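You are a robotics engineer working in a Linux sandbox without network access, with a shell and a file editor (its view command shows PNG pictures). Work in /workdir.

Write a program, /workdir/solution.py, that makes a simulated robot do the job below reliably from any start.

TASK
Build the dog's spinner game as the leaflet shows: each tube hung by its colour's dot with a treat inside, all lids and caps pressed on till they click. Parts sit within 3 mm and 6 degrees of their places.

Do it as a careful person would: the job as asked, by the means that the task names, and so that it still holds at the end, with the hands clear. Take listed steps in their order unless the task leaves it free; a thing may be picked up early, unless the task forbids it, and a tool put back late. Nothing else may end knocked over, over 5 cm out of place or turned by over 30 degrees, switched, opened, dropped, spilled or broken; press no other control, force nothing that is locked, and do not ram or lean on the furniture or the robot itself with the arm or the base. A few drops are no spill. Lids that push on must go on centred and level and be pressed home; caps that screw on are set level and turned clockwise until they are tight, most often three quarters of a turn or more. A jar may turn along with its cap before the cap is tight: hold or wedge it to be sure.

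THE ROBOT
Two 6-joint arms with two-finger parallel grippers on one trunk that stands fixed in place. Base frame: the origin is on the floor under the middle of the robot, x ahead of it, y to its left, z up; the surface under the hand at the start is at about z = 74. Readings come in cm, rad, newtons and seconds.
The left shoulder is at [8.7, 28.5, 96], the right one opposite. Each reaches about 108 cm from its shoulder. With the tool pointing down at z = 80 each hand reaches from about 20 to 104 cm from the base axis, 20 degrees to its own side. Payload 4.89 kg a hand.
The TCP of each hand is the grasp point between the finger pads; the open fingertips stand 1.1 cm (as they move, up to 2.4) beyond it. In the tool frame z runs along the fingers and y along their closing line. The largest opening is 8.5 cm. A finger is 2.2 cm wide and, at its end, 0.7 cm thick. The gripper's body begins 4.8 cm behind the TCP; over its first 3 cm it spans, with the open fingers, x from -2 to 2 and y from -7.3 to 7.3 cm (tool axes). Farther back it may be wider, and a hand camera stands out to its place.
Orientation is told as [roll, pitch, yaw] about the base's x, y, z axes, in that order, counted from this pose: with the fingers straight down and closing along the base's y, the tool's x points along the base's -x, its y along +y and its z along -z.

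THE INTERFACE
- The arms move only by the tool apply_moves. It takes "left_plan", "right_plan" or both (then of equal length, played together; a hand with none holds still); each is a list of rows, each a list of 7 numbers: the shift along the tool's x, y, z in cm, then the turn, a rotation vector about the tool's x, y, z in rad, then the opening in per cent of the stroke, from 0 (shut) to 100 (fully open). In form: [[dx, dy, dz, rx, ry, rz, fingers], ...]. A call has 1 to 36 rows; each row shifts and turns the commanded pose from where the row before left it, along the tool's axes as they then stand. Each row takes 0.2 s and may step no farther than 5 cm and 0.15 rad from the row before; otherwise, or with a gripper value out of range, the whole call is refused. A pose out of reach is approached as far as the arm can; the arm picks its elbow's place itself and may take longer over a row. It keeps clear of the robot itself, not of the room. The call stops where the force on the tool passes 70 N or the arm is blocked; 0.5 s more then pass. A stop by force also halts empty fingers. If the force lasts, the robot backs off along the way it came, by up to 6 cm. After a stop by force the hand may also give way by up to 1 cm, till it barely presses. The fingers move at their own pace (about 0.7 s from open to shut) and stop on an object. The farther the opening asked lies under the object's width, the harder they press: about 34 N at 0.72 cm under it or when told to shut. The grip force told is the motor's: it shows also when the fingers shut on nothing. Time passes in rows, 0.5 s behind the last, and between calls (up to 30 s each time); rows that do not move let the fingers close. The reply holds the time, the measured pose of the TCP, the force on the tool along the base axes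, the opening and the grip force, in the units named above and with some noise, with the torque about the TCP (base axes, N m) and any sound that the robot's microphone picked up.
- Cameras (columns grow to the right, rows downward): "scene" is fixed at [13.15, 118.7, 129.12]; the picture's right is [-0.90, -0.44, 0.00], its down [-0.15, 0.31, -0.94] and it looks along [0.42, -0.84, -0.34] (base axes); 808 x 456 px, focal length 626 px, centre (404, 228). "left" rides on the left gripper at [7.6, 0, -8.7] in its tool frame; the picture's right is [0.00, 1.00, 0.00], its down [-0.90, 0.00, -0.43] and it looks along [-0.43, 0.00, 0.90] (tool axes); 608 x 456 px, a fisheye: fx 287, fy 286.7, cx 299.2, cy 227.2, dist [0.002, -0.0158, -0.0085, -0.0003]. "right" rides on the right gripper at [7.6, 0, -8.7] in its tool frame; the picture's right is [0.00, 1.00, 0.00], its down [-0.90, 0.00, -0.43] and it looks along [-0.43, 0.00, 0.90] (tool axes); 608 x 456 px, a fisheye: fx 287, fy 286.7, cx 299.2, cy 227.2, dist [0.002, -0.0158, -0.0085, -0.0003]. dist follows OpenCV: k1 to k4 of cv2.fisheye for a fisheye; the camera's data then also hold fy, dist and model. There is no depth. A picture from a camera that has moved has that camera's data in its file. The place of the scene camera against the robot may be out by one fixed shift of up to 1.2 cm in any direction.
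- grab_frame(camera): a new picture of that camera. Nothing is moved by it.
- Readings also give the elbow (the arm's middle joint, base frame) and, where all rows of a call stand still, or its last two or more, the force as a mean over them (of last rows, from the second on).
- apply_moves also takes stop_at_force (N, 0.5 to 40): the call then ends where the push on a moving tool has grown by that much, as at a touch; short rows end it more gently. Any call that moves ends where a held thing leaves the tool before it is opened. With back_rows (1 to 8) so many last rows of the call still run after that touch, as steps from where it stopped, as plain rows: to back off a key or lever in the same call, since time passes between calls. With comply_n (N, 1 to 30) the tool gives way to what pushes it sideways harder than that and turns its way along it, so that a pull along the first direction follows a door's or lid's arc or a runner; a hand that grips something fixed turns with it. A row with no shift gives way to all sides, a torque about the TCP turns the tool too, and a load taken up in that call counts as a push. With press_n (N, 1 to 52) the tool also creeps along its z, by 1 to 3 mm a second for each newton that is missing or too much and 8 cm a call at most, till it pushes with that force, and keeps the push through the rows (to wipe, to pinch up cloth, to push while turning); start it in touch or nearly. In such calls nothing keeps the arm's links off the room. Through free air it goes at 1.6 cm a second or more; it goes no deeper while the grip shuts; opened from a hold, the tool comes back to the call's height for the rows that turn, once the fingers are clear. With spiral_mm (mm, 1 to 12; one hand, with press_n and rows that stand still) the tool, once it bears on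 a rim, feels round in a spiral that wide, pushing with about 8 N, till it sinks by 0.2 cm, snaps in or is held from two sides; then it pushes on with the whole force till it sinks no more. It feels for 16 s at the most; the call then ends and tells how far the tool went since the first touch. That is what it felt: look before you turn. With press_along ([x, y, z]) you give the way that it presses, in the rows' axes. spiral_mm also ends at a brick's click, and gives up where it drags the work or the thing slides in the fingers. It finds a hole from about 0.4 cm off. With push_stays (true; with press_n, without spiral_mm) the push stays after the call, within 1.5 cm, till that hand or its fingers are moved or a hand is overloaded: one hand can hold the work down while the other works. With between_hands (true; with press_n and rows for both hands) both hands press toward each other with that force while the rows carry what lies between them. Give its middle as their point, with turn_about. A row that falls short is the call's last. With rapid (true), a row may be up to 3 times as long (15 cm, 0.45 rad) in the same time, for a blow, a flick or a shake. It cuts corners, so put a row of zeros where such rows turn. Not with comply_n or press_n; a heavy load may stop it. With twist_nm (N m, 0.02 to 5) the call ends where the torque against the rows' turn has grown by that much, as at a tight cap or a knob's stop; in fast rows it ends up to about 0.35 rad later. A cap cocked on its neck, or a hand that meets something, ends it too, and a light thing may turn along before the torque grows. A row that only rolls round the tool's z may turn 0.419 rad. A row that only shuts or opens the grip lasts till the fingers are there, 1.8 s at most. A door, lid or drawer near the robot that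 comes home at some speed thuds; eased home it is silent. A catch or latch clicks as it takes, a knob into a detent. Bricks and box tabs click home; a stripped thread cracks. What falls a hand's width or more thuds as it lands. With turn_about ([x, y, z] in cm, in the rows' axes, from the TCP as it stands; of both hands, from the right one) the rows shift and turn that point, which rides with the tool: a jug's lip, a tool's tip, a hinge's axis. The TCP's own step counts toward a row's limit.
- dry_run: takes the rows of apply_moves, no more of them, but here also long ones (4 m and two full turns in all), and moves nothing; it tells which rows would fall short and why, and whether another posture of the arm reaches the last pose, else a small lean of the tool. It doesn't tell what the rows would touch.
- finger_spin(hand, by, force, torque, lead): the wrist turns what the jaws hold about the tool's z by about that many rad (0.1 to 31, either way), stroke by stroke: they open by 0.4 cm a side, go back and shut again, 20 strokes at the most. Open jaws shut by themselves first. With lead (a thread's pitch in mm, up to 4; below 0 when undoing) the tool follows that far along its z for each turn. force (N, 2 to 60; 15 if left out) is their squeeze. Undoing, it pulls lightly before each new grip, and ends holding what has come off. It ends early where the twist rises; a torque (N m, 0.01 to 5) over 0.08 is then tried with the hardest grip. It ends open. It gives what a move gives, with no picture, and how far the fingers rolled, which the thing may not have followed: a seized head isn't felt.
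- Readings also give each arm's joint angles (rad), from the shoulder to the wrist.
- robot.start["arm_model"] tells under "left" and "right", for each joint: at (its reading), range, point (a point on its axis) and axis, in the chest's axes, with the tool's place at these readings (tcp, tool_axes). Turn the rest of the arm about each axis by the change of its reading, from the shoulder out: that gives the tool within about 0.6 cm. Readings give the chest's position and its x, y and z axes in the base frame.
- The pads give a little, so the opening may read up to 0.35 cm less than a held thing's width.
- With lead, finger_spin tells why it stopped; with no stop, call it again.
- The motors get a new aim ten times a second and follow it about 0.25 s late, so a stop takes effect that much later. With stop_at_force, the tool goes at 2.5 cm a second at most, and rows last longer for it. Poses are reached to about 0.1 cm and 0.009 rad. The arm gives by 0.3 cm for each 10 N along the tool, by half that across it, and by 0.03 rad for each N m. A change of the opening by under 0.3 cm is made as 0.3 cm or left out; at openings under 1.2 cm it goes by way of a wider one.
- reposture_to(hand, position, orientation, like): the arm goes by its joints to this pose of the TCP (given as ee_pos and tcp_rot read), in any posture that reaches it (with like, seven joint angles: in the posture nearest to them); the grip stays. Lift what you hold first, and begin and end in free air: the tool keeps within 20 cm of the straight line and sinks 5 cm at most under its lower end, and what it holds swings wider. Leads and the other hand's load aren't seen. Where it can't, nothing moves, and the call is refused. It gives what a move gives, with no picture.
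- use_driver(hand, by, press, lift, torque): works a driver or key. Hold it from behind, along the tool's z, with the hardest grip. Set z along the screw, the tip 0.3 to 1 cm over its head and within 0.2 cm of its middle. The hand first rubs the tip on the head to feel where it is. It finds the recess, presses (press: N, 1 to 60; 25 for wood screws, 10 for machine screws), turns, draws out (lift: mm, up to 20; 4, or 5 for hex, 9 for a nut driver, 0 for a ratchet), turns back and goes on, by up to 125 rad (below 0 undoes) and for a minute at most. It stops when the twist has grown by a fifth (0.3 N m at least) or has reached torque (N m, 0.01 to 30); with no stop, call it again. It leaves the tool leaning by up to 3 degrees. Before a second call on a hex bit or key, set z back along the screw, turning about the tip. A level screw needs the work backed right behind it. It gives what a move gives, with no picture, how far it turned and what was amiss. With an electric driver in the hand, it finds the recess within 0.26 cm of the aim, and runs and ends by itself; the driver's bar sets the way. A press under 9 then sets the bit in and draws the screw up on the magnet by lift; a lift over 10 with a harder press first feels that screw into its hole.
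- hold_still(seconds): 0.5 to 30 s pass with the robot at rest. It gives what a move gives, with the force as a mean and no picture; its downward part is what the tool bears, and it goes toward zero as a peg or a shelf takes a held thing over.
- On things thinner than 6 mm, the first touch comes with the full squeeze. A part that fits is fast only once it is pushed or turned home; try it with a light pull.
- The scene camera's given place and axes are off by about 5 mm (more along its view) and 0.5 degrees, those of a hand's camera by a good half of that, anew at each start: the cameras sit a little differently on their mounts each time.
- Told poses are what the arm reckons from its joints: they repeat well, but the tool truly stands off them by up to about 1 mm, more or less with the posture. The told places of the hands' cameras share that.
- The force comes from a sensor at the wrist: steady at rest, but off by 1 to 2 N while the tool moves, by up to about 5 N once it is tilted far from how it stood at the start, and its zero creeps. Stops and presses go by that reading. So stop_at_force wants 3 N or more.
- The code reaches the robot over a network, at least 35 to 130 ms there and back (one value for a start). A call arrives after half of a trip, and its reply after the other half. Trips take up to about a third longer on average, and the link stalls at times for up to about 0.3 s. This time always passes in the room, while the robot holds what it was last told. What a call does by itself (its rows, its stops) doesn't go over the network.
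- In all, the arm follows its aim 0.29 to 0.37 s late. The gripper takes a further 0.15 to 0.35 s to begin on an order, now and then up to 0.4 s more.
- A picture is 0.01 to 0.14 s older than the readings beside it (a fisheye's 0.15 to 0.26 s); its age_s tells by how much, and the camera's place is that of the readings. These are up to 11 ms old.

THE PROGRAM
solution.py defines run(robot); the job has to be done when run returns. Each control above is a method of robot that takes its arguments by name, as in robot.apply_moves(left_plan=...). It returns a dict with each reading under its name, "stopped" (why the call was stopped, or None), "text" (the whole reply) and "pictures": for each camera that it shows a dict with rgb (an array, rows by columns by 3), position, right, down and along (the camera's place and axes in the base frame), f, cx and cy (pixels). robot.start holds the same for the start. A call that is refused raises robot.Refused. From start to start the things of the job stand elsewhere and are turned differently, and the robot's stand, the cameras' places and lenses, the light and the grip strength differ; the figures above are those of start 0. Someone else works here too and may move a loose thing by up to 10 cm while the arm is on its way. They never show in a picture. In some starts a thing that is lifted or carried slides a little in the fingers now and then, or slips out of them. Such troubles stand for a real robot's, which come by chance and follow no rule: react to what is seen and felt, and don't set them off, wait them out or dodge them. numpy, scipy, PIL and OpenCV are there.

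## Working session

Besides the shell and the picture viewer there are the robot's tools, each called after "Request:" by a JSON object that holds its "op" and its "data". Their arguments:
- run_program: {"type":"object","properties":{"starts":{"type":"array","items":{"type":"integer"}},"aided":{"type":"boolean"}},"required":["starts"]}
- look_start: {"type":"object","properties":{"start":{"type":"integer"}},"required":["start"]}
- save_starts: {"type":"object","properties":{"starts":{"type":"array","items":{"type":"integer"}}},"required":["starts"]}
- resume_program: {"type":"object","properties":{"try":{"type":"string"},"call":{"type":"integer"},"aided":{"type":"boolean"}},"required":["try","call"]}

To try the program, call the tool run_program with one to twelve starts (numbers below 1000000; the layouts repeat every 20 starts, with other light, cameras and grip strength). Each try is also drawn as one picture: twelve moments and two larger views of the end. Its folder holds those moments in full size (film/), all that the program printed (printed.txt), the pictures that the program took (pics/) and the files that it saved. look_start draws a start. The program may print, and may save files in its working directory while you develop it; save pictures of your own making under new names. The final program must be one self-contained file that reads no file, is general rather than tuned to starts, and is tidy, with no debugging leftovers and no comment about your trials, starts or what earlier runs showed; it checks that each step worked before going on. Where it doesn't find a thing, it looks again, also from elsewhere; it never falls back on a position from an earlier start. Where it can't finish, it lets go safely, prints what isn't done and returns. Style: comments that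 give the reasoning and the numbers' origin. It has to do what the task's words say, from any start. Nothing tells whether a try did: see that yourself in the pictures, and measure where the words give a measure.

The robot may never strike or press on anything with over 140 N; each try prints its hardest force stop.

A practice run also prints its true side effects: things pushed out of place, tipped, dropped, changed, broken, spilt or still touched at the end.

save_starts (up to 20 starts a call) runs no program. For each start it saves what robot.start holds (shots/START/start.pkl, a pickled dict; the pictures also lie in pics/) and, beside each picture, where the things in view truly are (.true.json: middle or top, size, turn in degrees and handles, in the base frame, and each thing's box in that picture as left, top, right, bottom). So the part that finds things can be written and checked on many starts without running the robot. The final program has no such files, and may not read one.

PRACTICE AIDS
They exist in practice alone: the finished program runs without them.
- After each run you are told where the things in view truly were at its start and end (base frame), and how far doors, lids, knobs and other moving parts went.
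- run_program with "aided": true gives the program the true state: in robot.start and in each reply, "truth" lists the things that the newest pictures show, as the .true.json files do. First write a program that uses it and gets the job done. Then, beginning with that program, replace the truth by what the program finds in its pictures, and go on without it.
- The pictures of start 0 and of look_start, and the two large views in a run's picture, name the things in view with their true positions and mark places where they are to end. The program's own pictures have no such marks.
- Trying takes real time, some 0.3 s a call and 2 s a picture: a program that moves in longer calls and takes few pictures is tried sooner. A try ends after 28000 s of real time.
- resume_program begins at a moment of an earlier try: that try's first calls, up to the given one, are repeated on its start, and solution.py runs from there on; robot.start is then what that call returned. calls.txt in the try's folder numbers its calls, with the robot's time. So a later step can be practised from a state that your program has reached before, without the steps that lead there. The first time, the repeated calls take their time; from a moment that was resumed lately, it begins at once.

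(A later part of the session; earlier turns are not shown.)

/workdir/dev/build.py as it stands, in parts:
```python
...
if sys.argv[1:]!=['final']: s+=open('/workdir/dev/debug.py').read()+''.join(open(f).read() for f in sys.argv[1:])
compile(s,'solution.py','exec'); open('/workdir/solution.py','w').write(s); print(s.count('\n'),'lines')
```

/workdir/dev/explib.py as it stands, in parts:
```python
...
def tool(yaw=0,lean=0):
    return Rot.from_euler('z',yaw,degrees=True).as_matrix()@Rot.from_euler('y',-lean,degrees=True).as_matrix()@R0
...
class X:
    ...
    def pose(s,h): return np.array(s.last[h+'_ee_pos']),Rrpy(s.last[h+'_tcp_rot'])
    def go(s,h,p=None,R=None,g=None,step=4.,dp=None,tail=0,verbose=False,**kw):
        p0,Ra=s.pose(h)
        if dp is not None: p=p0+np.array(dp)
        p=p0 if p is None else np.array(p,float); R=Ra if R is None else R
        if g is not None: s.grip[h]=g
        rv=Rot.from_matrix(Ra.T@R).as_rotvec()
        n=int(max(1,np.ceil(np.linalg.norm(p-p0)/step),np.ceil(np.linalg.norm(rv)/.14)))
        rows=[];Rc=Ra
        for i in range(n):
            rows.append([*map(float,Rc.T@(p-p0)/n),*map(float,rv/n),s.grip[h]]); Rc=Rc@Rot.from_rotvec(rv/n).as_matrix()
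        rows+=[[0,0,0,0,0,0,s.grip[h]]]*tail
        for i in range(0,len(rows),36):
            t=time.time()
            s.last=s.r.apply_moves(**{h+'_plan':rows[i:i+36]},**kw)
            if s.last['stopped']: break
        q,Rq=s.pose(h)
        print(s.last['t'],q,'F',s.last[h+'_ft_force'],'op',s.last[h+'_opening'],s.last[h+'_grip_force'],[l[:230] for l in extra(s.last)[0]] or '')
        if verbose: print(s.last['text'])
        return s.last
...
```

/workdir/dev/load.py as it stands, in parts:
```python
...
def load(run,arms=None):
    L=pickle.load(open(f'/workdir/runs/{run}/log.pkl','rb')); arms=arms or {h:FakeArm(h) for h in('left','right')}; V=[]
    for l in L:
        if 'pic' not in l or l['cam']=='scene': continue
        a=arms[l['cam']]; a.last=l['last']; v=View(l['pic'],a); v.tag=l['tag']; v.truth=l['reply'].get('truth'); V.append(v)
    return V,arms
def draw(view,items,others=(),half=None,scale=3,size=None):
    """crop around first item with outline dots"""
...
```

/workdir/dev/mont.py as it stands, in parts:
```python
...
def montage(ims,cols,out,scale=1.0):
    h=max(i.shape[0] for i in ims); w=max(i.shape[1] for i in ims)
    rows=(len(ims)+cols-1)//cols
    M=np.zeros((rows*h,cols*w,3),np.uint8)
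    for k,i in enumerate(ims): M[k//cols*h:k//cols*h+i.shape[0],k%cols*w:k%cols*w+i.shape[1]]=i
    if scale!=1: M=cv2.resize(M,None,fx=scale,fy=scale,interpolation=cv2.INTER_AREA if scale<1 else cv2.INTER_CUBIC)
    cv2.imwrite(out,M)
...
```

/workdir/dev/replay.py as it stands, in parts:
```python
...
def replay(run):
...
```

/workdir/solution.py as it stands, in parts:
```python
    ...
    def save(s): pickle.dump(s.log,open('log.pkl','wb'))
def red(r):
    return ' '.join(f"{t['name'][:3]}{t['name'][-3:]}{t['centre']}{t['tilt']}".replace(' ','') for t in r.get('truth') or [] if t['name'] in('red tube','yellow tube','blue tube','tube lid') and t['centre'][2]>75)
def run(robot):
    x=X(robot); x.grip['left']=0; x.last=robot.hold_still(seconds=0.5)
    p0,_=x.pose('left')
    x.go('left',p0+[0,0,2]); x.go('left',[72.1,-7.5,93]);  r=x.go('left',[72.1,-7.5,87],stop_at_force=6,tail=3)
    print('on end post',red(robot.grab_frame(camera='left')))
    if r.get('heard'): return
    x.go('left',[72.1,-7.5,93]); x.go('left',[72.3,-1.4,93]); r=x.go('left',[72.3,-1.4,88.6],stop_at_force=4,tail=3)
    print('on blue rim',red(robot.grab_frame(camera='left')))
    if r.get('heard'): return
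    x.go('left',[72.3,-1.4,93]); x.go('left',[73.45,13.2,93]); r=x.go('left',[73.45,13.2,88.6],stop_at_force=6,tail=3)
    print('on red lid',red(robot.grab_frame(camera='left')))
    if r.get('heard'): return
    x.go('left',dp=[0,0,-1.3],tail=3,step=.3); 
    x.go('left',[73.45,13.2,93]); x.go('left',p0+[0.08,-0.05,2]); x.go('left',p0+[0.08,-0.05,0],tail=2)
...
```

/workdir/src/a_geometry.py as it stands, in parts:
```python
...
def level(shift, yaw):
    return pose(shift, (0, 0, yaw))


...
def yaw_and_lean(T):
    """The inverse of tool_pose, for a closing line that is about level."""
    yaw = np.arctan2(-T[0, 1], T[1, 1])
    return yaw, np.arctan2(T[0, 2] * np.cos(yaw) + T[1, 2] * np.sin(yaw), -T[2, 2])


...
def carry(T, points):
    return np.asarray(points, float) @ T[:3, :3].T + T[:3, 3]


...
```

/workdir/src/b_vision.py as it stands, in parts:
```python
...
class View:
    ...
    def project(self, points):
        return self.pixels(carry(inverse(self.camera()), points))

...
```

```bash
cd /workdir && cat > dev/mkexp.py <<'EOF'
import pickle,sys
L=pickle.load(open('/workdir/runs/010_start20/calls.pkl','rb'))
C={n:L[n-1][:2] for n in range(230,243)}
s=open('/workdir/dev/explib.py').read()+'C='+repr(C)+'''
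def red(r):
    return ' '.join(f"{t['name'][:3]}{t['name'][-3:]}{t['centre']}{t['tilt']}/{t['yaw']:.0f}".replace(' ','') for t in r.get('truth') or [] if t['name'] in('red tube','tube lid','treat ball') and t['centre'][2]>75 and t['centre'][1]>9)
def rep(x,*ns):
    for n in ns:
        r=getattr(x.r,C[n][0])(**C[n][1])
        if 'left_ee_pos' in r: x.last=r; print(n,r['left_ee_pos'][2],r['left_ft_force'][2],r.get('heard') or '',red(r))
def poke(x,wait):
    x.grip['left']=69
    p,_=x.pose('left'); x.go('left',[p[0],p[1],95],tail=2); print(red(x.r.grab_frame(camera='left')))
    x.go('left',[72.0,-6.3,95],g=20,tail=2); x.r.grab_frame(camera='left')
    if wait: x.last=x.r.hold_still(seconds=wait)
    r=x.go('left',[72.0,-6.3,87],stop_at_force=4,tail=3); x.go('left',[73,8,97],g=100,tail=3); print('POKED',r.get('heard'),red(x.r.grab_frame(camera='left')))
    return r.get('heard')
'''+open(sys.argv[1]).read()
open('/workdir/solution.py','w').write(s)
EOF
cat > /tmp/e.py <<'EOF'
def run(robot):
    x=X(robot); rep(x,*range(230,242)); poke(x,0)
EOF
python3 dev/mkexp.py /tmp/e.py; python3 - <<'EOF'
import pickle
L=pickle.load(open('/workdir/runs/010_start20/calls.pkl','rb'))
for n in range(236,243): print(n,L[n-1][1],L[n-1][2]['t'],L[n-1][2]['left_ft_force'],L[n-1][2]['left_moment'],L[n-1][2]['left_ee_pos'])
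EOF
```

```text
236 {'left_plan': [[-0.007001, -0.008492, 0.39647, -3e-06, -0.005327, -0.000675, 0.0], [0.013623, -0.0, 2.099956, 0.0, -0.0, -0.0, 0.0], [-0.0, -0.0, 0.0, 0.0, -0.0, -0.0, 0.0], [-0.0, -0.0, 0.0, 0.0, -0.0, -0.0, 0.0]], 'stop_at_force': 4.0} 437.0 [0.3, -0.3, 1.7] [0.04, 0.05, 0.01] [73.45, 13.26, 89.22]
237 {'left_plan': [[0.0, 0.000267, 0.133333, -0.002, -0.0, -0.0, 0.0], [0.0, 0.0, 0.133333, 0.0, 0.0, -0.0, 0.0], [0.0, 0.0, 0.133333, 0.002, 0.0, 0.0, 0.0], [0.0, -0.0, 0.0, -0.0, -0.0, -0.0, 0.0], [0.0, -0.0, 0.0, -0.0, -0.0, -0.0, 0.0]]} 438.7 [-0.2, 0.1, 8.4] [0.04, 0.12, 0.01] [73.48, 13.25, 89.19]
238 {'left_plan': [[0.0, 0.0004, 0.2, -0.002, -0.0, -0.0, 0.0], [0.0, 0.0, 0.2, 0.002, 0.0, 0.0, 0.0], [0.0, 0.0, 0.0, -0.0, -0.0, -0.0, 0.0], [0.0, 0.0, 0.0, -0.0, -0.0, -0.0, 0.0]]} 440.2 [-0.8, -0.1, 14.4] [0.03, 0.09, 0.01] [73.5, 13.26, 89.17]
239 {'left_plan': [[0.0, 0.000267, 0.133333, -0.002, -0.0, -0.0, 0.0], [0.0, 0.0, 0.133333, 0.0, 0.0, -0.0, 0.0], [0.0, 0.0, 0.133333, 0.002, 0.0, 0.0, 0.0], [0.0, -0.0, 0.0, -0.0, -0.0, -0.0, 0.0], [0.0, -0.0, 0.0, -0.0, -0.0, -0.0, 0.0]]} 441.9 [0.0, 0.3, 19.8] [0.04, 0.2, 0.03] [73.48, 13.22, 89.03]
240 {'left_plan': [[0.0, -0.002139, -1.06941, -0.0, -0.0, -0.0, 0.0], [0.0, -0.0, 0.0, -0.0, -0.0, -0.0, 0.0], [0.0, -0.0, 0.0, -0.0, -0.0, -0.0, 0.0]]} 443.2 [1.0, -0.7, 0.4] [0.08, 0.18, 0.01] [73.45, 13.26, 89.06]
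241 {'left_plan': [[0.0, -0.0, 0.0, -0.0, -0.0, -0.0, 69.167644], [0.0, -0.0, 0.0, -0.0, -0.0, -0.0, 69.167644]]} 444.8 [0.7, -0.4, 0.0] [0.05, 0.1, 0.01] [73.46, 13.26, 89.06]
242 {'left_plan': [[0.0, -0.005194, -2.596981, -0.0, -0.0, -0.0, 69.167644], [0.0, -0.0, 0.0, -0.0, -0.0, -0.0, 69.167644], [0.0, -0.0, 0.0, -0.0, -0.0, -0.0, 69.167644]]} 446.6 [0.6, -0.5, -0.2] [0.07, 0.07, 0.0] [73.44, 13.25, 91.72]
```

Request:
{"op": "resume_program", "data": {"try": "010_start20", "call": 229, "aided": true}}

```text
start 20: the program ran to its end; ended at 454 s after 19 calls; force stops 0; side effects: none; picture: runs/015_start20/film.png
truly, at the start (base frame, cm): spinner board middle [72.8, 5.4, 75.3], turned -94.0 degrees; forked post middle [57.3, -16.5, 79.6], turned -88.0 degrees; forked post middle [80.1, -42.0, 79.6], turned -4.0 degrees; forked post middle [76.9, -30.9, 79.6], turned 133.0 degrees; forked post middle [57.2, -25.3, 79.6], turned -9.0 degrees; red tube middle [73.4, -21.1, 78.6], turned 23.0 degrees; treat ball middle [88.4, -0.9, 75.1], turned 159.0 degrees; yellow tube middle [86.0, -20.9, 78.6], turned 90.0 degrees; treat ball middle [54.1, 30.1, 75.1], turned -176.0 degrees; blue tube middle [63.7, -17.1, 78.6], turned 97.0 degrees; treat ball middle [59.8, 12.0, 75.1], turned -76.0 degrees; post cap middle [81.7, 32.5, 74.8], turned 71.0 degrees; post cap middle [83.6, 26.4, 74.8], turned -123.0 degrees; post cap middle [72.3, 25.5, 74.8], turned -76.0 degrees; post cap middle [64.4, 29.2, 74.8], turned -64.0 degrees; tube lid middle [61.3, 39.2, 74.7], turned -6.0 degrees
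truly, at the end (base frame, cm): spinner board middle [72.8, 5.4, 75.3], turned -94.0 degrees; forked post middle [73.6, 17.2, 80.6], turned -94.0 degrees; forked post middle [72.0, -6.7, 80.7], turned -94.0 degrees; forked post middle [73.1, 9.5, 80.6], turned 86.0 degrees; forked post middle [72.6, 1.8, 80.6], turned -94.0 degrees; red tube middle [73.4, 13.5, 83.0], turned 86.0 degrees; yellow tube middle [72.9, 5.8, 83.0], turned -94.0 degrees; blue tube middle [72.3, -1.7, 87.2], turned -94.0 degrees; treat ball middle [72.5, 5.4, 79.8], turned -76.0 degrees; post cap middle [81.7, 32.5, 74.8], turned 71.0 degrees; post cap middle [83.6, 26.4, 74.8], turned -123.0 degrees; post cap middle [72.3, 25.5, 74.8], turned -76.0 degrees; post cap middle [64.4, 29.2, 74.8], turned -64.0 degrees; tube lid middle [73.3, 13.5, 87.3], turned 79.0 degrees; tube lid middle [70.3, 44.7, 74.7], turned 61.0 degrees; tube lid middle [84.9, 39.3, 74.7], turned 15.0 degrees
230 89.84 -0.6  redube[73.3,13.1,83.0]0/86 treall[73.1,13.1,79.9]1/-180 tublid[73.3,13.1,88.0]3/80
231 90.9 -0.9  redube[73.3,13.1,83.0]0/86 treall[73.1,13.1,79.9]1/-180 tublid[73.3,13.1,89.1]3/79
232 94.28 -0.6  redube[73.3,13.1,83.0]0/86 treall[73.1,13.1,79.9]1/-180 tublid[73.4,15.1,92.5]3/79
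234 90.99 0.3  redube[73.3,13.1,83.0]0/86 treall[73.1,13.1,79.9]1/-180 tublid[73.4,13.2,89.2]3/79
236 89.22 0.9  redube[73.4,13.2,83.0]1/87 treall[73.3,13.1,79.9]35/-178 tublid[73.4,13.2,87.4]0/79
237 89.19 6.0  redube[73.4,13.2,83.0]0/87 treall[73.4,13.1,79.9]34/-178 tublid[73.4,13.2,87.4]0/79
238 89.14 13.7  redube[73.4,13.2,83.0]0/86 treall[73.4,13.1,79.9]34/-177 tublid[73.5,13.2,87.4]0/79
239 89.03 18.9 snap redube[73.4,13.2,83.0]0/86 treall[73.4,13.1,79.9]34/-177 tublid[73.5,13.1,87.3]0/79
240 89.12 -0.5  redube[73.3,13.2,83.1]0/86 treall[73.3,13.2,80.0]34/-177 tublid[73.4,13.2,87.4]0/79
241 89.12 0.1  redube[73.4,13.2,83.0]0/86 treall[73.3,13.1,79.9]34/-178 tublid[73.4,13.2,87.3]0/79
445.8 [73.4  13.28 95.05] F [0.4, -0.6, -0.2] op 5.88 0.1 
redube[73.4,13.2,83.0]0/86 treall[73.3,13.1,79.9]34/-178 tublid[73.4,13.2,87.3]0/79
447.9 [72.01 -6.31 95.04] F [0.4, -0.4, 0.1] op 1.72 0.1 
451.6 [72.03 -6.29 88.61] F [0.7, -0.5, 1.1] op 1.72 0.0 ["stopped in row 3 (left hand): the force on the tool changed by as much as was asked; the commanded pose now lies on the row's line, as far along as the tool got"]
453.9 [72.99  8.01 96.92] F [0.6, 0.0, -0.7] op 8.53 0.0 
POKED None redube[73.4,13.5,83.0]1/86 treall[73.2,13.1,79.9]32/-170 tublid[73.3,13.5,87.3]1/79
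```

```bash
cd /workdir && sed -i "s/x.go('left',\[73,8,97\],g=100,tail=3); print('POKED'/x.go('left',[72,-6.3,97]); x.go('left',[73,8,97],g=100,tail=3); print('POKED'/" dev/mkexp.py && cat > /tmp/e.py <<'EOF'
def run(robot):
    x=X(robot); rep(x,*range(230,242)); poke(x,20)
EOF
python3 dev/mkexp.py /tmp/e.py
```

```text
(no output)
```

Request:
{"op": "resume_program", "data": {"try": "010_start20", "call": 229, "aided": true}}

```text
start 20: the program ran to its end; ended at 476 s after 21 calls; force stops 0; side effects: none; picture: runs/016_start20/film.png
truly, at the start (base frame, cm): spinner board middle [72.8, 5.4, 75.3], turned -94.0 degrees; forked post middle [57.3, -16.5, 79.6], turned -88.0 degrees; forked post middle [80.1, -42.0, 79.6], turned -4.0 degrees; forked post middle [76.9, -30.9, 79.6], turned 133.0 degrees; forked post middle [57.2, -25.3, 79.6], turned -9.0 degrees; red tube middle [73.4, -21.1, 78.6], turned 23.0 degrees; treat ball middle [88.4, -0.9, 75.1], turned 159.0 degrees; yellow tube middle [86.0, -20.9, 78.6], turned 90.0 degrees; treat ball middle [54.1, 30.1, 75.1], turned -176.0 degrees; blue tube middle [63.7, -17.1, 78.6], turned 97.0 degrees; treat ball middle [59.8, 12.0, 75.1], turned -76.0 degrees; post cap middle [81.7, 32.5, 74.8], turned 71.0 degrees; post cap middle [83.6, 26.4, 74.8], turned -123.0 degrees; post cap middle [72.3, 25.5, 74.8], turned -76.0 degrees; post cap middle [64.4, 29.2, 74.8], turned -64.0 degrees; tube lid middle [61.3, 39.2, 74.7], turned -6.0 degrees
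truly, at the end (base frame, cm): spinner board middle [72.8, 5.4, 75.3], turned -94.0 degrees; forked post middle [73.6, 17.0, 80.6], turned -94.0 degrees; forked post middle [72.0, -6.3, 80.6], turned -93.0 degrees; forked post middle [73.1, 9.2, 80.6], turned 86.0 degrees; forked post middle [72.5, 1.4, 80.6], turned -94.0 degrees; red tube middle [73.4, 13.2, 83.0], turned 86.0 degrees; treat ball middle [72.4, -2.5, 79.9], turned 126.0 degrees; yellow tube middle [72.9, 5.4, 83.0], turned -94.0 degrees; blue tube middle [72.3, -2.4, 83.0], turned -94.0 degrees; treat ball middle [72.6, 5.4, 79.8], turned -80.0 degrees; post cap middle [81.7, 32.5, 74.8], turned 71.0 degrees; post cap middle [83.6, 26.4, 74.8], turned -123.0 degrees; post cap middle [72.3, 25.5, 74.8], turned -76.0 degrees; post cap middle [64.4, 29.2, 74.8], turned -64.0 degrees; tube lid middle [73.3, 13.2, 87.3], turned 79.0 degrees; tube lid middle [70.3, 44.7, 74.7], turned 61.0 degrees
230 89.84 -0.6  redube[73.3,13.1,83.0]0/86 tublid[73.3,13.1,88.0]3/80
231 90.92 -0.9  redube[73.3,13.1,83.0]0/86 tublid[73.3,13.1,89.1]3/79
232 94.28 -0.6  redube[73.3,13.1,83.0]0/86 tublid[73.4,15.1,92.5]3/79
234 91.0 0.3  redube[73.3,13.1,83.0]0/86 treall[73.1,13.1,79.9]1/-180 tublid[73.4,13.2,89.2]3/79
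236 89.22 0.9  redube[73.4,13.2,83.0]1/87 tublid[73.4,13.2,87.4]0/79
237 89.19 6.0  redube[73.4,13.2,83.0]0/87 tublid[73.4,13.2,87.4]0/79
238 89.14 13.7  redube[73.4,13.2,83.0]0/86 tublid[73.5,13.2,87.4]0/79
239 89.05 18.9 snap redube[73.4,13.2,83.0]0/86 tublid[73.5,13.1,87.3]0/79
240 89.13 -0.5  redube[73.3,13.2,83.1]0/86 tublid[73.4,13.2,87.4]0/79
241 89.13 0.1  redube[73.4,13.2,83.0]0/86 tublid[73.4,13.2,87.3]0/79
445.8 [73.41 13.29 95.05] F [0.5, -0.8, -0.1] op 5.88 0.1 
redube[73.4,13.2,83.0]0/86 tublid[73.4,13.2,87.3]0/79
448.0 [72.01 -6.32 94.97] F [0.3, -0.3, 0.2] op 1.72 0.1 
472.2 [72.02 -6.29 88.61] F [0.1, 0.1, 1.1] op 1.72 0.1 ["stopped in row 2 (left hand): the force on the tool changed by as much as was asked; the commanded pose now lies on the row's line, as far along as the tool got"]
473.5 [72.04 -6.31 97.02] F [0.4, -0.6, -0.9] op 1.72 0.1 
475.6 [72.96  8.04 96.98] F [0.4, -0.5, -0.3] op 8.53 0.2 
POKED None redube[73.4,13.2,83.0]1/86 tublid[73.3,13.2,87.3]1/79
```

```bash
cd /workdir && cat > /tmp/e.py <<'EOF'
def run(robot):
    x=X(robot); x.last=robot.hold_still(seconds=0.5); poke(x,20)
EOF
python3 dev/mkexp.py /tmp/e.py
```

```text
(no output)
```

Request:
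{"op": "resume_program", "data": {"try": "010_start20", "call": 242, "aided": true}}

```text
start 20: the program ran to its end; ended at 479 s after 10 calls; force stops 0; side effects: none; picture: runs/017_start20/film.png
truly, at the start (base frame, cm): spinner board middle [72.8, 5.4, 75.3], turned -94.0 degrees; forked post middle [57.3, -16.5, 79.6], turned -88.0 degrees; forked post middle [80.1, -42.0, 79.6], turned -4.0 degrees; forked post middle [76.9, -30.9, 79.6], turned 133.0 degrees; forked post middle [57.2, -25.3, 79.6], turned -9.0 degrees; red tube middle [73.4, -21.1, 78.6], turned 23.0 degrees; treat ball middle [88.4, -0.9, 75.1], turned 159.0 degrees; yellow tube middle [86.0, -20.9, 78.6], turned 90.0 degrees; treat ball middle [54.1, 30.1, 75.1], turned -176.0 degrees; blue tube middle [63.7, -17.1, 78.6], turned 97.0 degrees; treat ball middle [59.8, 12.0, 75.1], turned -76.0 degrees; post cap middle [81.7, 32.5, 74.8], turned 71.0 degrees; post cap middle [83.6, 26.4, 74.8], turned -123.0 degrees; post cap middle [72.3, 25.5, 74.8], turned -76.0 degrees; post cap middle [64.4, 29.2, 74.8], turned -64.0 degrees; tube lid middle [61.3, 39.2, 74.7], turned -6.0 degrees
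truly, at the end (base frame, cm): spinner board middle [72.9, 5.4, 75.3], turned -94.0 degrees; forked post middle [72.8, 17.3, 81.4], turned -94.0 degrees; forked post middle [72.0, -6.3, 80.6], turned -93.0 degrees; forked post middle [73.1, 9.3, 80.6], turned 86.0 degrees; forked post middle [72.5, 1.5, 80.6], turned -94.0 degrees; red tube middle [93.7, 3.4, 76.4], turned -116.0 degrees; treat ball middle [72.4, -2.5, 79.9], turned 126.0 degrees; yellow tube middle [72.8, 5.3, 83.0], turned -95.0 degrees; blue tube middle [72.3, -2.4, 83.0], turned -94.0 degrees; treat ball middle [72.2, 5.3, 79.8], turned -76.0 degrees; post cap middle [81.7, 32.5, 74.8], turned 71.0 degrees; post cap middle [83.6, 26.4, 74.8], turned -123.0 degrees; post cap middle [72.3, 25.5, 74.8], turned -76.0 degrees; post cap middle [64.4, 29.2, 74.8], turned -64.0 degrees; tube lid middle [97.5, 1.4, 76.7], turned -116.0 degrees; tube lid middle [70.3, 44.7, 74.7], turned 61.0 degrees
449.0 [73.42 13.26 95.02] F [0.3, 0.2, -0.8] op 5.88 0.1 
redube[73.4,13.2,83.0]1/86 tublid[73.5,13.2,87.3]1/79
451.2 [72.03 -6.34 94.96] F [0.8, 0.3, -0.5] op 1.72 0.2 
475.4 [72.09 -6.34 88.59] F [0.8, -0.4, 1.0] op 1.72 0.2 ['heard: thud, thud, thud, thud', "stopped in row 2 (left hand): the force on the tool changed by as much as was asked; the commanded pose now lies on the row's line, as far along as the tool got"]
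476.8 [71.91 -6.21 97.03] F [0.4, -0.2, -0.6] op 1.72 0.1 
478.9 [73.1   7.97 96.93] F [0.2, -0.9, 0.3] op 8.53 0.0 
POKED thud, thud, thud, thud
```

```bash
cd /workdir && cat > /tmp/e.py <<'EOF'
def run(robot):
    x=X(robot); x.grip['left']=20
    x.go('left',dp=[0,0,1]); x.go('left',[72,-6.3,92],step=5)
    r=x.go('left',[72.0,-6.3,87],stop_at_force=4,tail=3); x.go('left',[72,-6.3,97]); x.go('left',[73,8,97],g=100,tail=3); print('POKED',r.get('heard'),red(x.r.grab_frame(camera='left')))
    if not r.get('heard'): poke(x,20)
EOF
python3 dev/mkexp.py /tmp/e.py
```

```text
(no output)
```

Request:
{"op": "resume_program", "data": {"try": "010_start20", "call": 242, "aided": true}}

```text
start 20: the program ran to its end; ended at 457 s after 6 calls; force stops 0; side effects: none; picture: runs/018_start20/film.png
truly, at the start (base frame, cm): spinner board middle [72.8, 5.4, 75.3], turned -94.0 degrees; forked post middle [57.3, -16.5, 79.6], turned -88.0 degrees; forked post middle [80.1, -42.0, 79.6], turned -4.0 degrees; forked post middle [76.9, -30.9, 79.6], turned 133.0 degrees; forked post middle [57.2, -25.3, 79.6], turned -9.0 degrees; red tube middle [73.4, -21.1, 78.6], turned 23.0 degrees; treat ball middle [88.4, -0.9, 75.1], turned 159.0 degrees; yellow tube middle [86.0, -20.9, 78.6], turned 90.0 degrees; treat ball middle [54.1, 30.1, 75.1], turned -176.0 degrees; blue tube middle [63.7, -17.1, 78.6], turned 97.0 degrees; treat ball middle [59.8, 12.0, 75.1], turned -76.0 degrees; post cap middle [81.7, 32.5, 74.8], turned 71.0 degrees; post cap middle [83.6, 26.4, 74.8], turned -123.0 degrees; post cap middle [72.3, 25.5, 74.8], turned -76.0 degrees; post cap middle [64.4, 29.2, 74.8], turned -64.0 degrees; tube lid middle [61.3,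 39.2, 74.7], turned -6.0 degrees
truly, at the end (base frame, cm): spinner board middle [72.8, 5.4, 75.3], turned -94.0 degrees; forked post middle [73.5, 17.1, 80.6], turned -94.0 degrees; forked post middle [72.0, -6.3, 80.6], turned -93.0 degrees; forked post middle [73.1, 9.3, 80.6], turned 86.0 degrees; forked post middle [72.5, 1.5, 80.6], turned -93.0 degrees; red tube middle [88.4, 12.6, 76.3], turned -89.0 degrees; treat ball middle [72.3, -2.5, 79.9], turned 125.0 degrees; yellow tube middle [72.8, 5.4, 83.0], turned -94.0 degrees; blue tube middle [72.3, -2.4, 83.0], turned -94.0 degrees; treat ball middle [72.2, 5.2, 79.8], turned -84.0 degrees; post cap middle [81.7, 32.5, 74.8], turned 71.0 degrees; post cap middle [83.6, 26.4, 74.8], turned -123.0 degrees; post cap middle [72.3, 25.5, 74.8], turned -76.0 degrees; post cap middle [64.4, 29.2, 74.8], turned -64.0 degrees; tube lid middle [84.1, 12.6, 76.4], turned -89.0 degrees; tube lid middle [70.3, 44.7, 74.7], turned 61.0 degrees
448.2 [73.42 13.29 92.74] F [0.0, -0.4, -0.5] op 1.72 0.0 
450.6 [72.09 -6.24 91.99] F [0.6, -0.3, 0.2] op 1.72 0.1 
453.0 [72.04 -6.3  88.62] F [1.0, 0.4, 1.8] op 1.72 0.1 ['heard: thud, thud, thud', "stopped in row 2 (left hand): the force on the tool changed by as much as was asked; the commanded pose now lies on the row's line, as far along as the tool got"]
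455.2 [71.98 -6.4  96.95] F [0.5, -0.2, -0.8] op 1.72 0.1 ['heard: thud, thud, thud, thud']
457.3 [72.92  7.98 97.01] F [0.1, -0.5, -0.7] op 8.53 0.0 
POKED thud, thud, thud redube[88.4,12.6,76.3]88/-89 tublid[84.1,12.6,76.4]88/-89
```

```bash
cd /workdir && sed -i "s/^    print(s.last\['t'\],q,/    if verbose or s.last.get('heard'): print(s.last['t'],q,/" dev/explib.py && cat > /tmp/e.py <<'EOF'
def run(robot):
    x=X(robot); rep(x,240,241,242)
    for k in range(3):
        if poke(x,0): break
EOF
python3 dev/mkexp.py /tmp/e.py
```

```text
(no output)
```

Request:
{"op": "resume_program", "data": {"try": "010_start20", "call": 239, "aided": true}}

```text
start 20: the program ran to its end; ended at 457 s after 11 calls; force stops 0; side effects: none; picture: runs/019_start20/film.png
truly, at the start (base frame, cm): spinner board middle [72.8, 5.4, 75.3], turned -94.0 degrees; forked post middle [57.3, -16.5, 79.6], turned -88.0 degrees; forked post middle [80.1, -42.0, 79.6], turned -4.0 degrees; forked post middle [76.9, -30.9, 79.6], turned 133.0 degrees; forked post middle [57.2, -25.3, 79.6], turned -9.0 degrees; red tube middle [73.4, -21.1, 78.6], turned 23.0 degrees; treat ball middle [88.4, -0.9, 75.1], turned 159.0 degrees; yellow tube middle [86.0, -20.9, 78.6], turned 90.0 degrees; treat ball middle [54.1, 30.1, 75.1], turned -176.0 degrees; blue tube middle [63.7, -17.1, 78.6], turned 97.0 degrees; treat ball middle [59.8, 12.0, 75.1], turned -76.0 degrees; post cap middle [81.7, 32.5, 74.8], turned 71.0 degrees; post cap middle [83.6, 26.4, 74.8], turned -123.0 degrees; post cap middle [72.3, 25.5, 74.8], turned -76.0 degrees; post cap middle [64.4, 29.2, 74.8], turned -64.0 degrees; tube lid middle [61.3, 39.2, 74.7], turned -6.0 degrees
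truly, at the end (base frame, cm): spinner board middle [72.8, 5.4, 75.3], turned -94.0 degrees; forked post middle [69.6, 17.4, 78.7], turned -95.0 degrees; forked post middle [72.0, -6.3, 80.6], turned -94.0 degrees; forked post middle [73.1, 9.3, 80.6], turned 86.0 degrees; forked post middle [72.5, 1.5, 80.6], turned -94.0 degrees; red tube middle [87.7, 14.1, 76.1], turned 163.0 degrees; treat ball middle [72.4, -2.5, 79.9], turned 125.0 degrees; yellow tube middle [72.8, 5.4, 83.0], turned -95.0 degrees; treat ball middle [91.1, 5.0, 75.1], turned -167.0 degrees; blue tube middle [72.3, -2.4, 83.0], turned -94.0 degrees; treat ball middle [72.3, 5.3, 79.8], turned -87.0 degrees; post cap middle [81.7, 32.5, 74.8], turned 71.0 degrees; post cap middle [83.6, 26.4, 74.8], turned -123.0 degrees; post cap middle [72.3, 25.5, 74.8], turned -76.0 degrees; post cap middle [64.4, 29.2, 74.8], turned -64.0 degrees; tube lid middle [93.0, 10.8, 76.3], turned -107.0 degrees
240 89.07 0.4  redube[73.4,13.2,83.0]0/86 tublid[73.4,13.2,87.3]0/79
241 89.07 0.0  redube[73.4,13.2,83.0]1/86 tublid[73.5,13.2,87.3]1/79
242 91.73 -0.5  redube[73.4,13.2,83.0]1/86 tublid[73.5,13.2,87.3]1/79
447.4 [73.43 13.27 95.01] F [0.1, -0.3, -0.3] op 5.88 0.1 
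redube[73.4,13.2,83.0]1/86 tublid[73.5,13.2,87.3]1/79
449.6 [71.99 -6.33 94.93] F [0.8, 0.9, -0.6] op 1.72 0.0 
453.2 [72.09 -6.31 88.61] F [0.5, -0.5, 1.6] op 1.72 0.1 ['heard: thud, thud, thud, thud', "stopped in row 2 (left hand): the force on the tool changed by as much as was asked; the commanded pose now lies on the row's line, as far along as the tool got"]
454.5 [71.99 -6.23 97.04] F [0.5, 0.0, -1.1] op 1.72 0.0 ['heard: pop, thud, thud, thud, thud']
456.6 [73.02  8.03 96.93] F [0.3, -0.8, -0.1] op 8.53 0.1 
POKED thud, thud, thud, thud redube[87.7,14.1,76.1]90/163 tublid[93.0,10.8,76.3]129/-107
```

```bash
cd /workdir && cat > /tmp/e.py <<'EOF'
def run(robot):
    x=X(robot); rep(x,240); x.grip['left']=0
    p,R=x.pose('left')
    for d in ([0,0,0.5],[0.05,0,0.6],[-0.05,0,0.4],[0,0,0.05]):
        r=x.go('left',p+d,R,tail=2); print(r['left_ft_force'],r['left_moment'],red(r))
    x.go('left',g=69,tail=2)
    for k in range(2):
        if poke(x,0): break
EOF
python3 dev/mkexp.py /tmp/e.py
```

```text
(no output)
```

Request:
{"op": "resume_program", "data": {"try": "010_start20", "call": 239, "aided": true}}

```text
start 20: the program ran to its end; ended at 472 s after 22 calls; force stops 0; side effects: none; picture: runs/020_start20/film.png
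truly, at the start (base frame, cm): spinner board middle [72.8, 5.4, 75.3], turned -94.0 degrees; forked post middle [57.3, -16.5, 79.6], turned -88.0 degrees; forked post middle [80.1, -42.0, 79.6], turned -4.0 degrees; forked post middle [76.9, -30.9, 79.6], turned 133.0 degrees; forked post middle [57.2, -25.3, 79.6], turned -9.0 degrees; red tube middle [73.4, -21.1, 78.6], turned 23.0 degrees; treat ball middle [88.4, -0.9, 75.1], turned 159.0 degrees; yellow tube middle [86.0, -20.9, 78.6], turned 90.0 degrees; treat ball middle [54.1, 30.1, 75.1], turned -176.0 degrees; blue tube middle [63.7, -17.1, 78.6], turned 97.0 degrees; treat ball middle [59.8, 12.0, 75.1], turned -76.0 degrees; post cap middle [81.7, 32.5, 74.8], turned 71.0 degrees; post cap middle [83.6, 26.4, 74.8], turned -123.0 degrees; post cap middle [72.3, 25.5, 74.8], turned -76.0 degrees; post cap middle [64.4, 29.2, 74.8], turned -64.0 degrees; tube lid middle [61.3, 39.2, 74.7], turned -6.0 degrees
truly, at the end (base frame, cm): spinner board middle [73.2, 5.3, 75.3], turned -95.0 degrees; forked post middle [74.8, 17.2, 81.1], turned -95.0 degrees; forked post middle [72.1, -6.3, 80.6], turned -95.0 degrees; forked post middle [21.1, 0.1, 5.5], turned 92.0 degrees; forked post middle [72.9, 1.4, 80.6], turned -95.0 degrees; red tube middle [71.1, 11.7, 78.8], turned 45.0 degrees; treat ball middle [72.9, -2.8, 79.9], turned 125.0 degrees; yellow tube middle [59.8, -3.0, 76.7], turned -136.0 degrees; blue tube middle [72.4, -2.4, 83.0], turned -95.0 degrees; treat ball middle [63.8, -8.7, 75.0], turned 111.0 degrees; post cap middle [81.7, 32.5, 74.8], turned 71.0 degrees; post cap middle [83.6, 26.4, 74.8], turned -123.0 degrees; post cap middle [72.3, 25.5, 74.8], turned -76.0 degrees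; post cap middle [64.4, 29.2, 74.8], turned -64.0 degrees; tube lid middle [68.0, 14.6, 79.1], turned 44.0 degrees; tube lid middle [70.3, 44.7, 74.7], turned 61.0 degrees
240 89.07 0.4  redube[73.4,13.2,83.0]0/86 tublid[73.4,13.2,87.3]0/79
444.5 [73.45 13.27 89.58] F [0.6, -0.7, -1.4] op 4.87 34.1 
[0.6, -0.7, -1.4] [0.09, 0.08, 0.0] redube[73.4,13.2,83.5]0/86 tublid[73.4,13.2,87.8]0/79
445.9 [73.51 13.21 89.67] F [0.4, -0.1, -0.8] op 4.87 33.7 
[0.4, -0.1, -0.8] [0.02, 0.08, 0.02] redube[73.5,13.1,83.6]0/86 tublid[73.5,13.1,87.9]0/79
447.2 [73.42 13.27 89.52] F [-0.3, -0.2, -0.6] op 4.87 34.0 
[-0.3, -0.2, -0.6] [0.03, -0.05, 0.01] redube[73.4,13.2,83.5]0/86 tublid[73.4,13.2,87.8]0/79
448.5 [73.44 13.26 89.1 ] F [0.4, -1.0, 0.3] op 4.87 34.5 
[0.4, -1.0, 0.3] [0.13, 0.02, 0.01] redube[73.4,13.2,83.0]0/85 tublid[73.4,13.2,87.3]0/79
450.2 [73.43 13.26 89.1 ] F [0.6, 0.1, 0.3] op 5.88 0.0 
451.7 [73.49 13.27 94.99] F [0.9, -1.0, 0.0] op 5.88 0.1 ['heard: thud']
redube[71.1,11.7,78.8]87/45 tublid[68.0,14.6,79.1]87/44
453.9 [72.   -6.39 95.04] F [0.8, 0.0, -0.1] op 1.72 0.0 
457.6 [72.05 -6.31 88.59] F [-0.1, 0.0, 1.5] op 1.72 0.1 ["stopped in row 3 (left hand): the force on the tool changed by as much as was asked; the commanded pose now lies on the row's line, as far along as the tool got"]
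458.9 [72.   -6.25 97.  ] F [0.4, 0.3, -0.6] op 1.72 0.0 
461.0 [72.89  7.98 96.95] F [1.4, -0.9, -0.4] op 8.53 0.1 
POKED None redube[71.1,11.7,78.8]87/45 tublid[68.0,14.6,79.1]87/44
462.4 [72.89  7.96 95.04] F [0.1, -0.5, 0.2] op 5.92 0.0 
redube[71.1,11.7,78.8]87/45 tublid[68.0,14.6,79.1]87/44
464.4 [72.06 -6.27 94.89] F [0.1, 0.3, 0.1] op 1.76 0.2 
468.1 [72.08 -6.27 88.59] F [0.5, 0.0, 1.6] op 1.76 0.4 ["stopped in row 2 (left hand): the force on the tool changed by as much as was asked; the commanded pose now lies on the row's line, as far along as the tool got"]
469.4 [71.95 -6.31 97.  ] F [-0.2, -0.1, 0.0] op 1.76 0.1 
471.5 [72.9   7.98 97.02] F [0.3, -1.1, -0.6] op 8.53 0.1 
POKED None redube[71.1,11.7,78.8]87/45 tublid[68.0,14.6,79.1]87/44
```

```bash
cd /workdir && cat > /tmp/e.py <<'EOF'
def run(robot):
    x=X(robot); x.grip['left']=0
    def row(*r,n=1):
        x.last=robot.apply_moves(left_plan=[[*r,0]]*n+[[0]*7]*3); q=x.last; print(q['left_ee_pos'],q['left_mean force'],q['left_moment'],q.get('heard') or '',red(q))
    row(0,0,0,0,0,0); row(0,0,0.2,0,0,0,n=2); row(0,0,0,0,0,0,n=8); row(0,0,-0.2,0,0,0,n=5);row(0,0,-0.2,0,0,0,n=2)
    x.go('left',g=69,tail=2)
    for k in range(2):
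        if poke(x,0): break
EOF
python3 dev/mkexp.py /tmp/e.py
```

```text
(no output)
```

Request:
{"op": "resume_program", "data": {"try": "010_start20", "call": 239, "aided": true}}

```text
start 20: the program ran to its end; ended at 475 s after 22 calls; force stops 0; side effects: wj red tube on the floor; wj tube lid1 on the floor; wj treat2 on the floor; wj treat3 does not stay where it was left; picture: runs/021_start20/film.png
truly, at the start (base frame, cm): spinner board middle [72.8, 5.4, 75.3], turned -94.0 degrees; forked post middle [57.3, -16.5, 79.6], turned -88.0 degrees; forked post middle [80.1, -42.0, 79.6], turned -4.0 degrees; forked post middle [76.9, -30.9, 79.6], turned 133.0 degrees; forked post middle [57.2, -25.3, 79.6], turned -9.0 degrees; red tube middle [73.4, -21.1, 78.6], turned 23.0 degrees; treat ball middle [88.4, -0.9, 75.1], turned 159.0 degrees; yellow tube middle [86.0, -20.9, 78.6], turned 90.0 degrees; treat ball middle [54.1, 30.1, 75.1], turned -176.0 degrees; blue tube middle [63.7, -17.1, 78.6], turned 97.0 degrees; treat ball middle [59.8, 12.0, 75.1], turned -76.0 degrees; post cap middle [81.7, 32.5, 74.8], turned 71.0 degrees; post cap middle [83.6, 26.4, 74.8], turned -123.0 degrees; post cap middle [72.3, 25.5, 74.8], turned -76.0 degrees; post cap middle [64.4, 29.2, 74.8], turned -64.0 degrees; tube lid middle [61.3, 39.2, 74.7], turned -6.0 degrees
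truly, at the end (base frame, cm): spinner board middle [72.6, 5.5, 75.3], turned -93.0 degrees; forked post middle [73.3, 17.2, 80.6], turned -93.0 degrees; forked post middle [72.0, -6.2, 80.6], turned -93.0 degrees; forked post middle [72.8, 9.4, 80.6], turned 87.0 degrees; forked post middle [72.5, 1.6, 80.6], turned -92.0 degrees; red tube middle [23.5, 21.1, 2.3], turned -119.0 degrees; treat ball middle [72.2, -2.4, 79.9], turned 125.0 degrees; yellow tube middle [72.7, 5.5, 83.0], turned -93.0 degrees; blue tube middle [72.2, -2.3, 83.0], turned -94.0 degrees; treat ball middle [71.9, 5.5, 79.8], turned -57.0 degrees; post cap middle [81.7, 32.5, 74.8], turned 71.0 degrees; post cap middle [83.6, 26.4, 74.8], turned -123.0 degrees; post cap middle [72.3, 25.5, 74.8], turned -76.0 degrees; post cap middle [64.4, 29.2, 74.8], turned -64.0 degrees; tube lid middle [19.7, 23.1, 2.5], turned -120.0 degrees; tube lid middle [70.3, 44.7, 74.7], turned 61.0 degrees
[73.5, 13.19, 89.04] [-0.1, 0.24, 19.93] [0.04, 0.16, 0.05]  redube[73.5,13.1,83.0]0/86 tublid[73.5,13.1,87.3]0/79
[73.48, 13.24, 88.7] [-1.17, 0.25, 21.39] [-0.04, 0.14, 0.14]  redube[73.5,13.2,83.0]0/85 tublid[73.5,13.2,87.3]0/79
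[73.47, 13.24, 88.68] [-1.37, 0.29, 21.14] [-0.09, 0.17, 0.1]  redube[73.4,13.2,83.0]0/85 tublid[73.4,13.2,87.3]0/79
[73.46, 13.24, 88.71] [0.63, 0.43, 2.92] [-0.05, 0.12, 0.04]  redube[73.4,13.2,83.0]0/85 tublid[73.4,13.2,87.3]0/78
[73.45, 13.25, 89.02] [0.89, -0.42, -0.55] [0.05, 0.1, 0.01]  redube[73.4,13.2,83.3]0/85 tublid[73.4,13.2,87.6]0/78
453.8 [73.45 13.25 89.02] F [0.8, 0.1, -0.5] op 5.88 0.1 ['heard: thud, thud, thud']
455.3 [73.46 13.27 95.03] F [0.8, -0.2, -0.7] op 5.88 0.1 ['heard: thud, thud']

457.5 [71.91 -6.3  94.99] F [0.7, -0.1, -0.2] op 1.72 0.2 
461.2 [72.09 -6.3  88.6 ] F [0.5, -0.2, 0.4] op 1.72 0.4 ["stopped in row 2 (left hand): the force on the tool changed by as much as was asked; the commanded pose now lies on the row's line, as far along as the tool got"]
462.5 [71.91 -6.31 97.06] F [-0.1, -0.8, -0.1] op 1.72 0.1 
464.6 [73.02  8.03 96.89] F [0.3, -0.5, 0.0] op 8.53 0.0 
POKED None 
466.0 [73.01  8.03 95.04] F [0.7, 0.2, -0.6] op 5.92 0.1 

468.0 [71.98 -6.29 94.91] F [0.8, 0.1, 0.1] op 1.76 0.1 
471.7 [71.98 -6.32 88.61] F [0.3, -0.3, 0.8] op 1.76 0.1 ["stopped in row 2 (left hand): the force on the tool changed by as much as was asked; the commanded pose now lies on the row's line, as far along as the tool got"]
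473.0 [71.99 -6.3  96.98] F [0.2, -0.2, -0.3] op 1.76 0.0 
475.1 [73.02  7.96 97.02] F [0.5, -0.2, -0.2] op 8.48 0.0 
POKED None
```

```bash
cd /workdir
grep -v "board" runs/010_start21/trace.txt | sed -n '2,200p' | grep -E "PICK|INSTALL|TOUCH|measure post.*at \[[0-9. -]* 8[0-5]|SETBACK" | cut -c1-150 | head -50; grep board runs/010_start21/trace.txt | sed -n '1,6p;20,24p'
```

```text
[45] PICK post right [ 51.61 -38.02  74.05] yaw/lean [-44.   0.] w 1.8 3.8 cost 0.1
[51] INSTALL post 0
[56]    measure post 0.83 at [70.31  6.65 83.33] tilt 0.2 | err [0.21 0.15 0.03] tt 1 yaw 0.4
[57]    move r z 86.34 miss [ 0.05 -0.07 -2.  ] F [0.4 0.6 0.8] op 1.8 32.2  TOUCH
[63]    measure post 0.84 at [70.37  6.66 83.32] tilt 0.6 | err [0.17 0.06 0.02] tt 1 yaw 1.2
[64]    move r z 86.32 miss [ 0.01 -0.05 -1.98] F [0.3 0.4 0.9] op 1.8 31.5  TOUCH
[70]    measure post 0.85 at [70.34  6.68 83.27] tilt 0.4 | err [ 0.14  0.08 -0.03] tt 1 yaw 1.3
[71]    move r z 86.31 miss [-0.06  0.01 -1.96] F [0.8 0.4 1.6] op 1.8 31.9  TOUCH
[77]    measure post 0.85 at [70.29  6.76 83.38] tilt 0.5 | err [0.19 0.16 0.08] tt 1 yaw 0.5
[78]    move r z 86.3 miss [ 0.06 -0.   -1.99] F [0.5 0.3 0.8] op 1.8 31.2  TOUCH
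[84]    measure post 0.83 at [70.3   6.73 83.4 ] tilt 0.3 | err [0.2  0.13 0.  ] tt 1 yaw 0.9
[85]    move r z 86.29 miss [ 0.04  0.03 -1.98] F [0.2 0.8 0.9] op 1.8 31.4  TOUCH
[86] SETBACK the post does not go in
[113] PICK post right [ 67.64 -50.21  74.05] yaw/lean [-48.   0.] w 1.8 3.8 cost 0.1
[120] INSTALL post 0
[125]    measure post 0.81 at [70.19  6.74 83.35] tilt 0.4 | err [0.09 0.14 0.05] tt 1 yaw 0.6
[126]    move r z 86.27 miss [ 0.03 -0.04 -2.  ] F [0.3 0.5 0.3] op 1.8 31.5  TOUCH
[132]    measure post 0.83 at [70.25  6.76 83.28] tilt 0.4 | err [ 0.15  0.16 -0.02] tt 0 yaw 0.1
[133]    move r z 84.7 miss [-0.08  0.05 -0.44] F [1.1  0.06 5.17] op 1.8 31.7  TOUCH
[134] PICK post right [ 80.82 -22.99  74.05] yaw/lean [-80.   0.] w 1.8 3.8 cost 0.1
[137]    measure post 0.83 at [ 80.89 -23.01  79.65] tilt 0.0 | err [ 0.09 -0.01  0.05] tt 0 yaw 0.1
[139]    measure post 0.86 at [ 80.93 -23.07  79.63] tilt 0.0 | err [ 0.13 -0.07  0.03] tt 0 yaw 0.0
[141]    measure post 0.83 at [ 80.99 -23.06  79.64] tilt 0.3 | err [ 0.09 -0.06  0.04] tt 0 yaw 0.1
[141] INSTALL post 1
[146]    measure post 0.85 at [70.24 -1.05 83.36] tilt 0.3 | err [0.14 0.15 0.06] tt 0 yaw 0.2
[147]    move r z 86.21 miss [-0.06  0.   -1.93] F [ 0.3 -0.1 -1.5] op 1.8 31.9  TOUCH
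[153]    measure post 0.75 at [70.05 -1.08 83.34] tilt 0.3 | err [0.15 0.12 0.04] tt 1 yaw 0.3
[154]    move r z 86.3 miss [ 0.09 -0.04 -2.01] F [0.3 1.1 0.7] op 1.8 31.5  TOUCH
[160]    measure post 0.8 at [70.11 -1.09 83.36] tilt 0.4 | err [0.11 0.11 0.06] tt 0 yaw 1.1
[161]    move r z 86.14 miss [-0.01  0.03 -1.87] F [ 0.8  1.7 -1.6] op 1.8 31.5  TOUCH
[167]    measure post 0.82 at [70.11 -1.08 83.44] tilt 0.6 | err [0.11 0.12 0.04] tt 0 yaw 1.2
[168]    move r z 84.73 miss [-0.01  0.02 -0.46] F [2.83 1.61 4.52] op 1.8 31.7  TOUCH
[169] PICK post right [ 86.22 -42.26  74.05] yaw/lean [18.  0.] w 4.2 6.2 cost 2.5
[176] INSTALL post 2
[181]    measure post 0.64 at [70.11 -8.96 83.27] tilt 0.6 | err [ 0.01  0.24 -0.13] tt 0 yaw -0.0
[182]    move r z 84.52 miss [ 0.01 -0.05 -0.3 ] F [0.03 2.26 3.98] op 4.21 31.0  TOUCH
[183] SETBACK no post is seen where it can be taken
[209] SETBACK no post is seen where it can be taken
[235] SETBACK no post is seen where it can be taken
[54]    board 1.0 at [70.12 -5.01 75.4 ] tilt 0.0 | err [-0.08  0.09  0.1 ] tt 0 yaw 0.1
[56]    board 0.97 at [70.16 -4.97 75.39] tilt 0.1 | err [-0.04  0.13  0.09] tt 0 yaw 0.2
[61]    board 0.99 at [70.14 -5.01 75.4 ] tilt 0.1 | err [-0.06  0.09  0.1 ] tt 0 yaw 0.2
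[63]    board 0.99 at [70.17 -5.   75.38] tilt 0.1 | err [-0.03  0.1   0.08] tt 0 yaw 0.2
[68]    board 1.0 at [70.11 -4.99 75.42] tilt 0.1 | err [-0.09  0.11  0.12] tt 0 yaw 0.2
[70]    board 0.99 at [70.16 -4.99 75.38] tilt 0.1 | err [-0.04  0.11  0.08] tt 0 yaw 0.2
[160]    board 0.94 at [70.19 -4.98 75.39] tilt 0.1 | err [-0.01  0.12  0.09] tt 0 yaw 0.2
[165]    board 0.98 at [70.17 -5.01 75.41] tilt 0.1 | err [-0.03  0.09  0.11] tt 0 yaw 0.2
[167]    board 0.95 at [70.19 -4.99 75.4 ] tilt 0.2 | err [-0.01  0.11  0.1 ] tt 0 yaw 0.2
[179]    board 0.99 at [70.2  -5.05 75.41] tilt 0.2 | err [-0.    0.05  0.11] tt 0 yaw 0.1
[181]    board 0.98 at [70.19 -5.01 75.39] tilt 0.1 | err [-0.01  0.09  0.09] tt 0 yaw 0.2
```

```bash
cd /workdir && cat > /tmp/q.py <<'EOF'
import sys; sys.path.insert(0,'dev')
from replay import *
V,arms,L=replay('010_start21')
print(arms['right'].mount)
ims=[]
for n in (56,70,132,181):
    v=V[n]; t=min([t for t in v.truth if t['name']=='forked post'],key=lambda t:np.linalg.norm(np.array(t['centre'])-v.tool[:3,3]))
    T=level(np.array(t['centre'])-[0,0,5.6],t['yaw']*DEG); print(n,t['centre'],t['yaw'],t['tilt'],v.tool[:3,3],np.degrees(yaw_and_lean(v.tool)))
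    T2,s=fit(SHAPES['post'],T,[v],(.3,.3,.3,.02,.02,.02),about=T@pose((0,0,9)))
    print('  fit',s,carry(T2,[[0,0,0],[0,0,5.6],[0,0,11.2]]).ravel())
    ims.append(draw(v,[(SHAPES['post'],T2)],size=520)); 
    c=v.project(carry(T2,[0,0,0])); 
    M=np.array([[6,0,260-6*c[0]],[0,6,260-6*c[1]]]); ims.append(cv2.warpAffine(v.rgb[:,:,::-1].copy(),M,(520,520),flags=cv2.INTER_CUBIC))
montage(ims[0::2]+ims[1::2],4,'v/m.png',.8)
EOF
python3 /tmp/q.py
```

```text
[ 0.03  0.2  -0.04 -0.   -0.    0.  ]
56 [70.1, 6.5, 83.3] -91.0 1 [70.22  6.56 87.47] [-1.087 -0.458]
  fit 0.801980198019802 [70.19   6.682 77.746 70.216  6.669 83.346 70.243  6.655 88.946]
70 [70.2, 6.6, 83.3] -92.0 1 [70.32  6.59 87.42] [-1.602 -1.089]
  fit 0.8415841584158416 [70.28   6.689 77.651 70.322  6.675 83.251 70.364  6.661 88.851]
132 [70.1, 6.6, 83.3] 89.0 0 [70.16  6.65 87.35] [-1.318 -0.115]
  fit 0.8472906403940886 [70.124  6.824 77.67  70.16   6.792 83.27  70.195  6.76  88.869]
181 [70.1, -9.2, 83.4] -91.0 0 [70.1  -9.1  87.31] [88.809  0.286]
  fit 0.6451612903225806 [70.101 -9.052 77.699 70.067 -9.009 83.299 70.033 -8.966 88.898]
```

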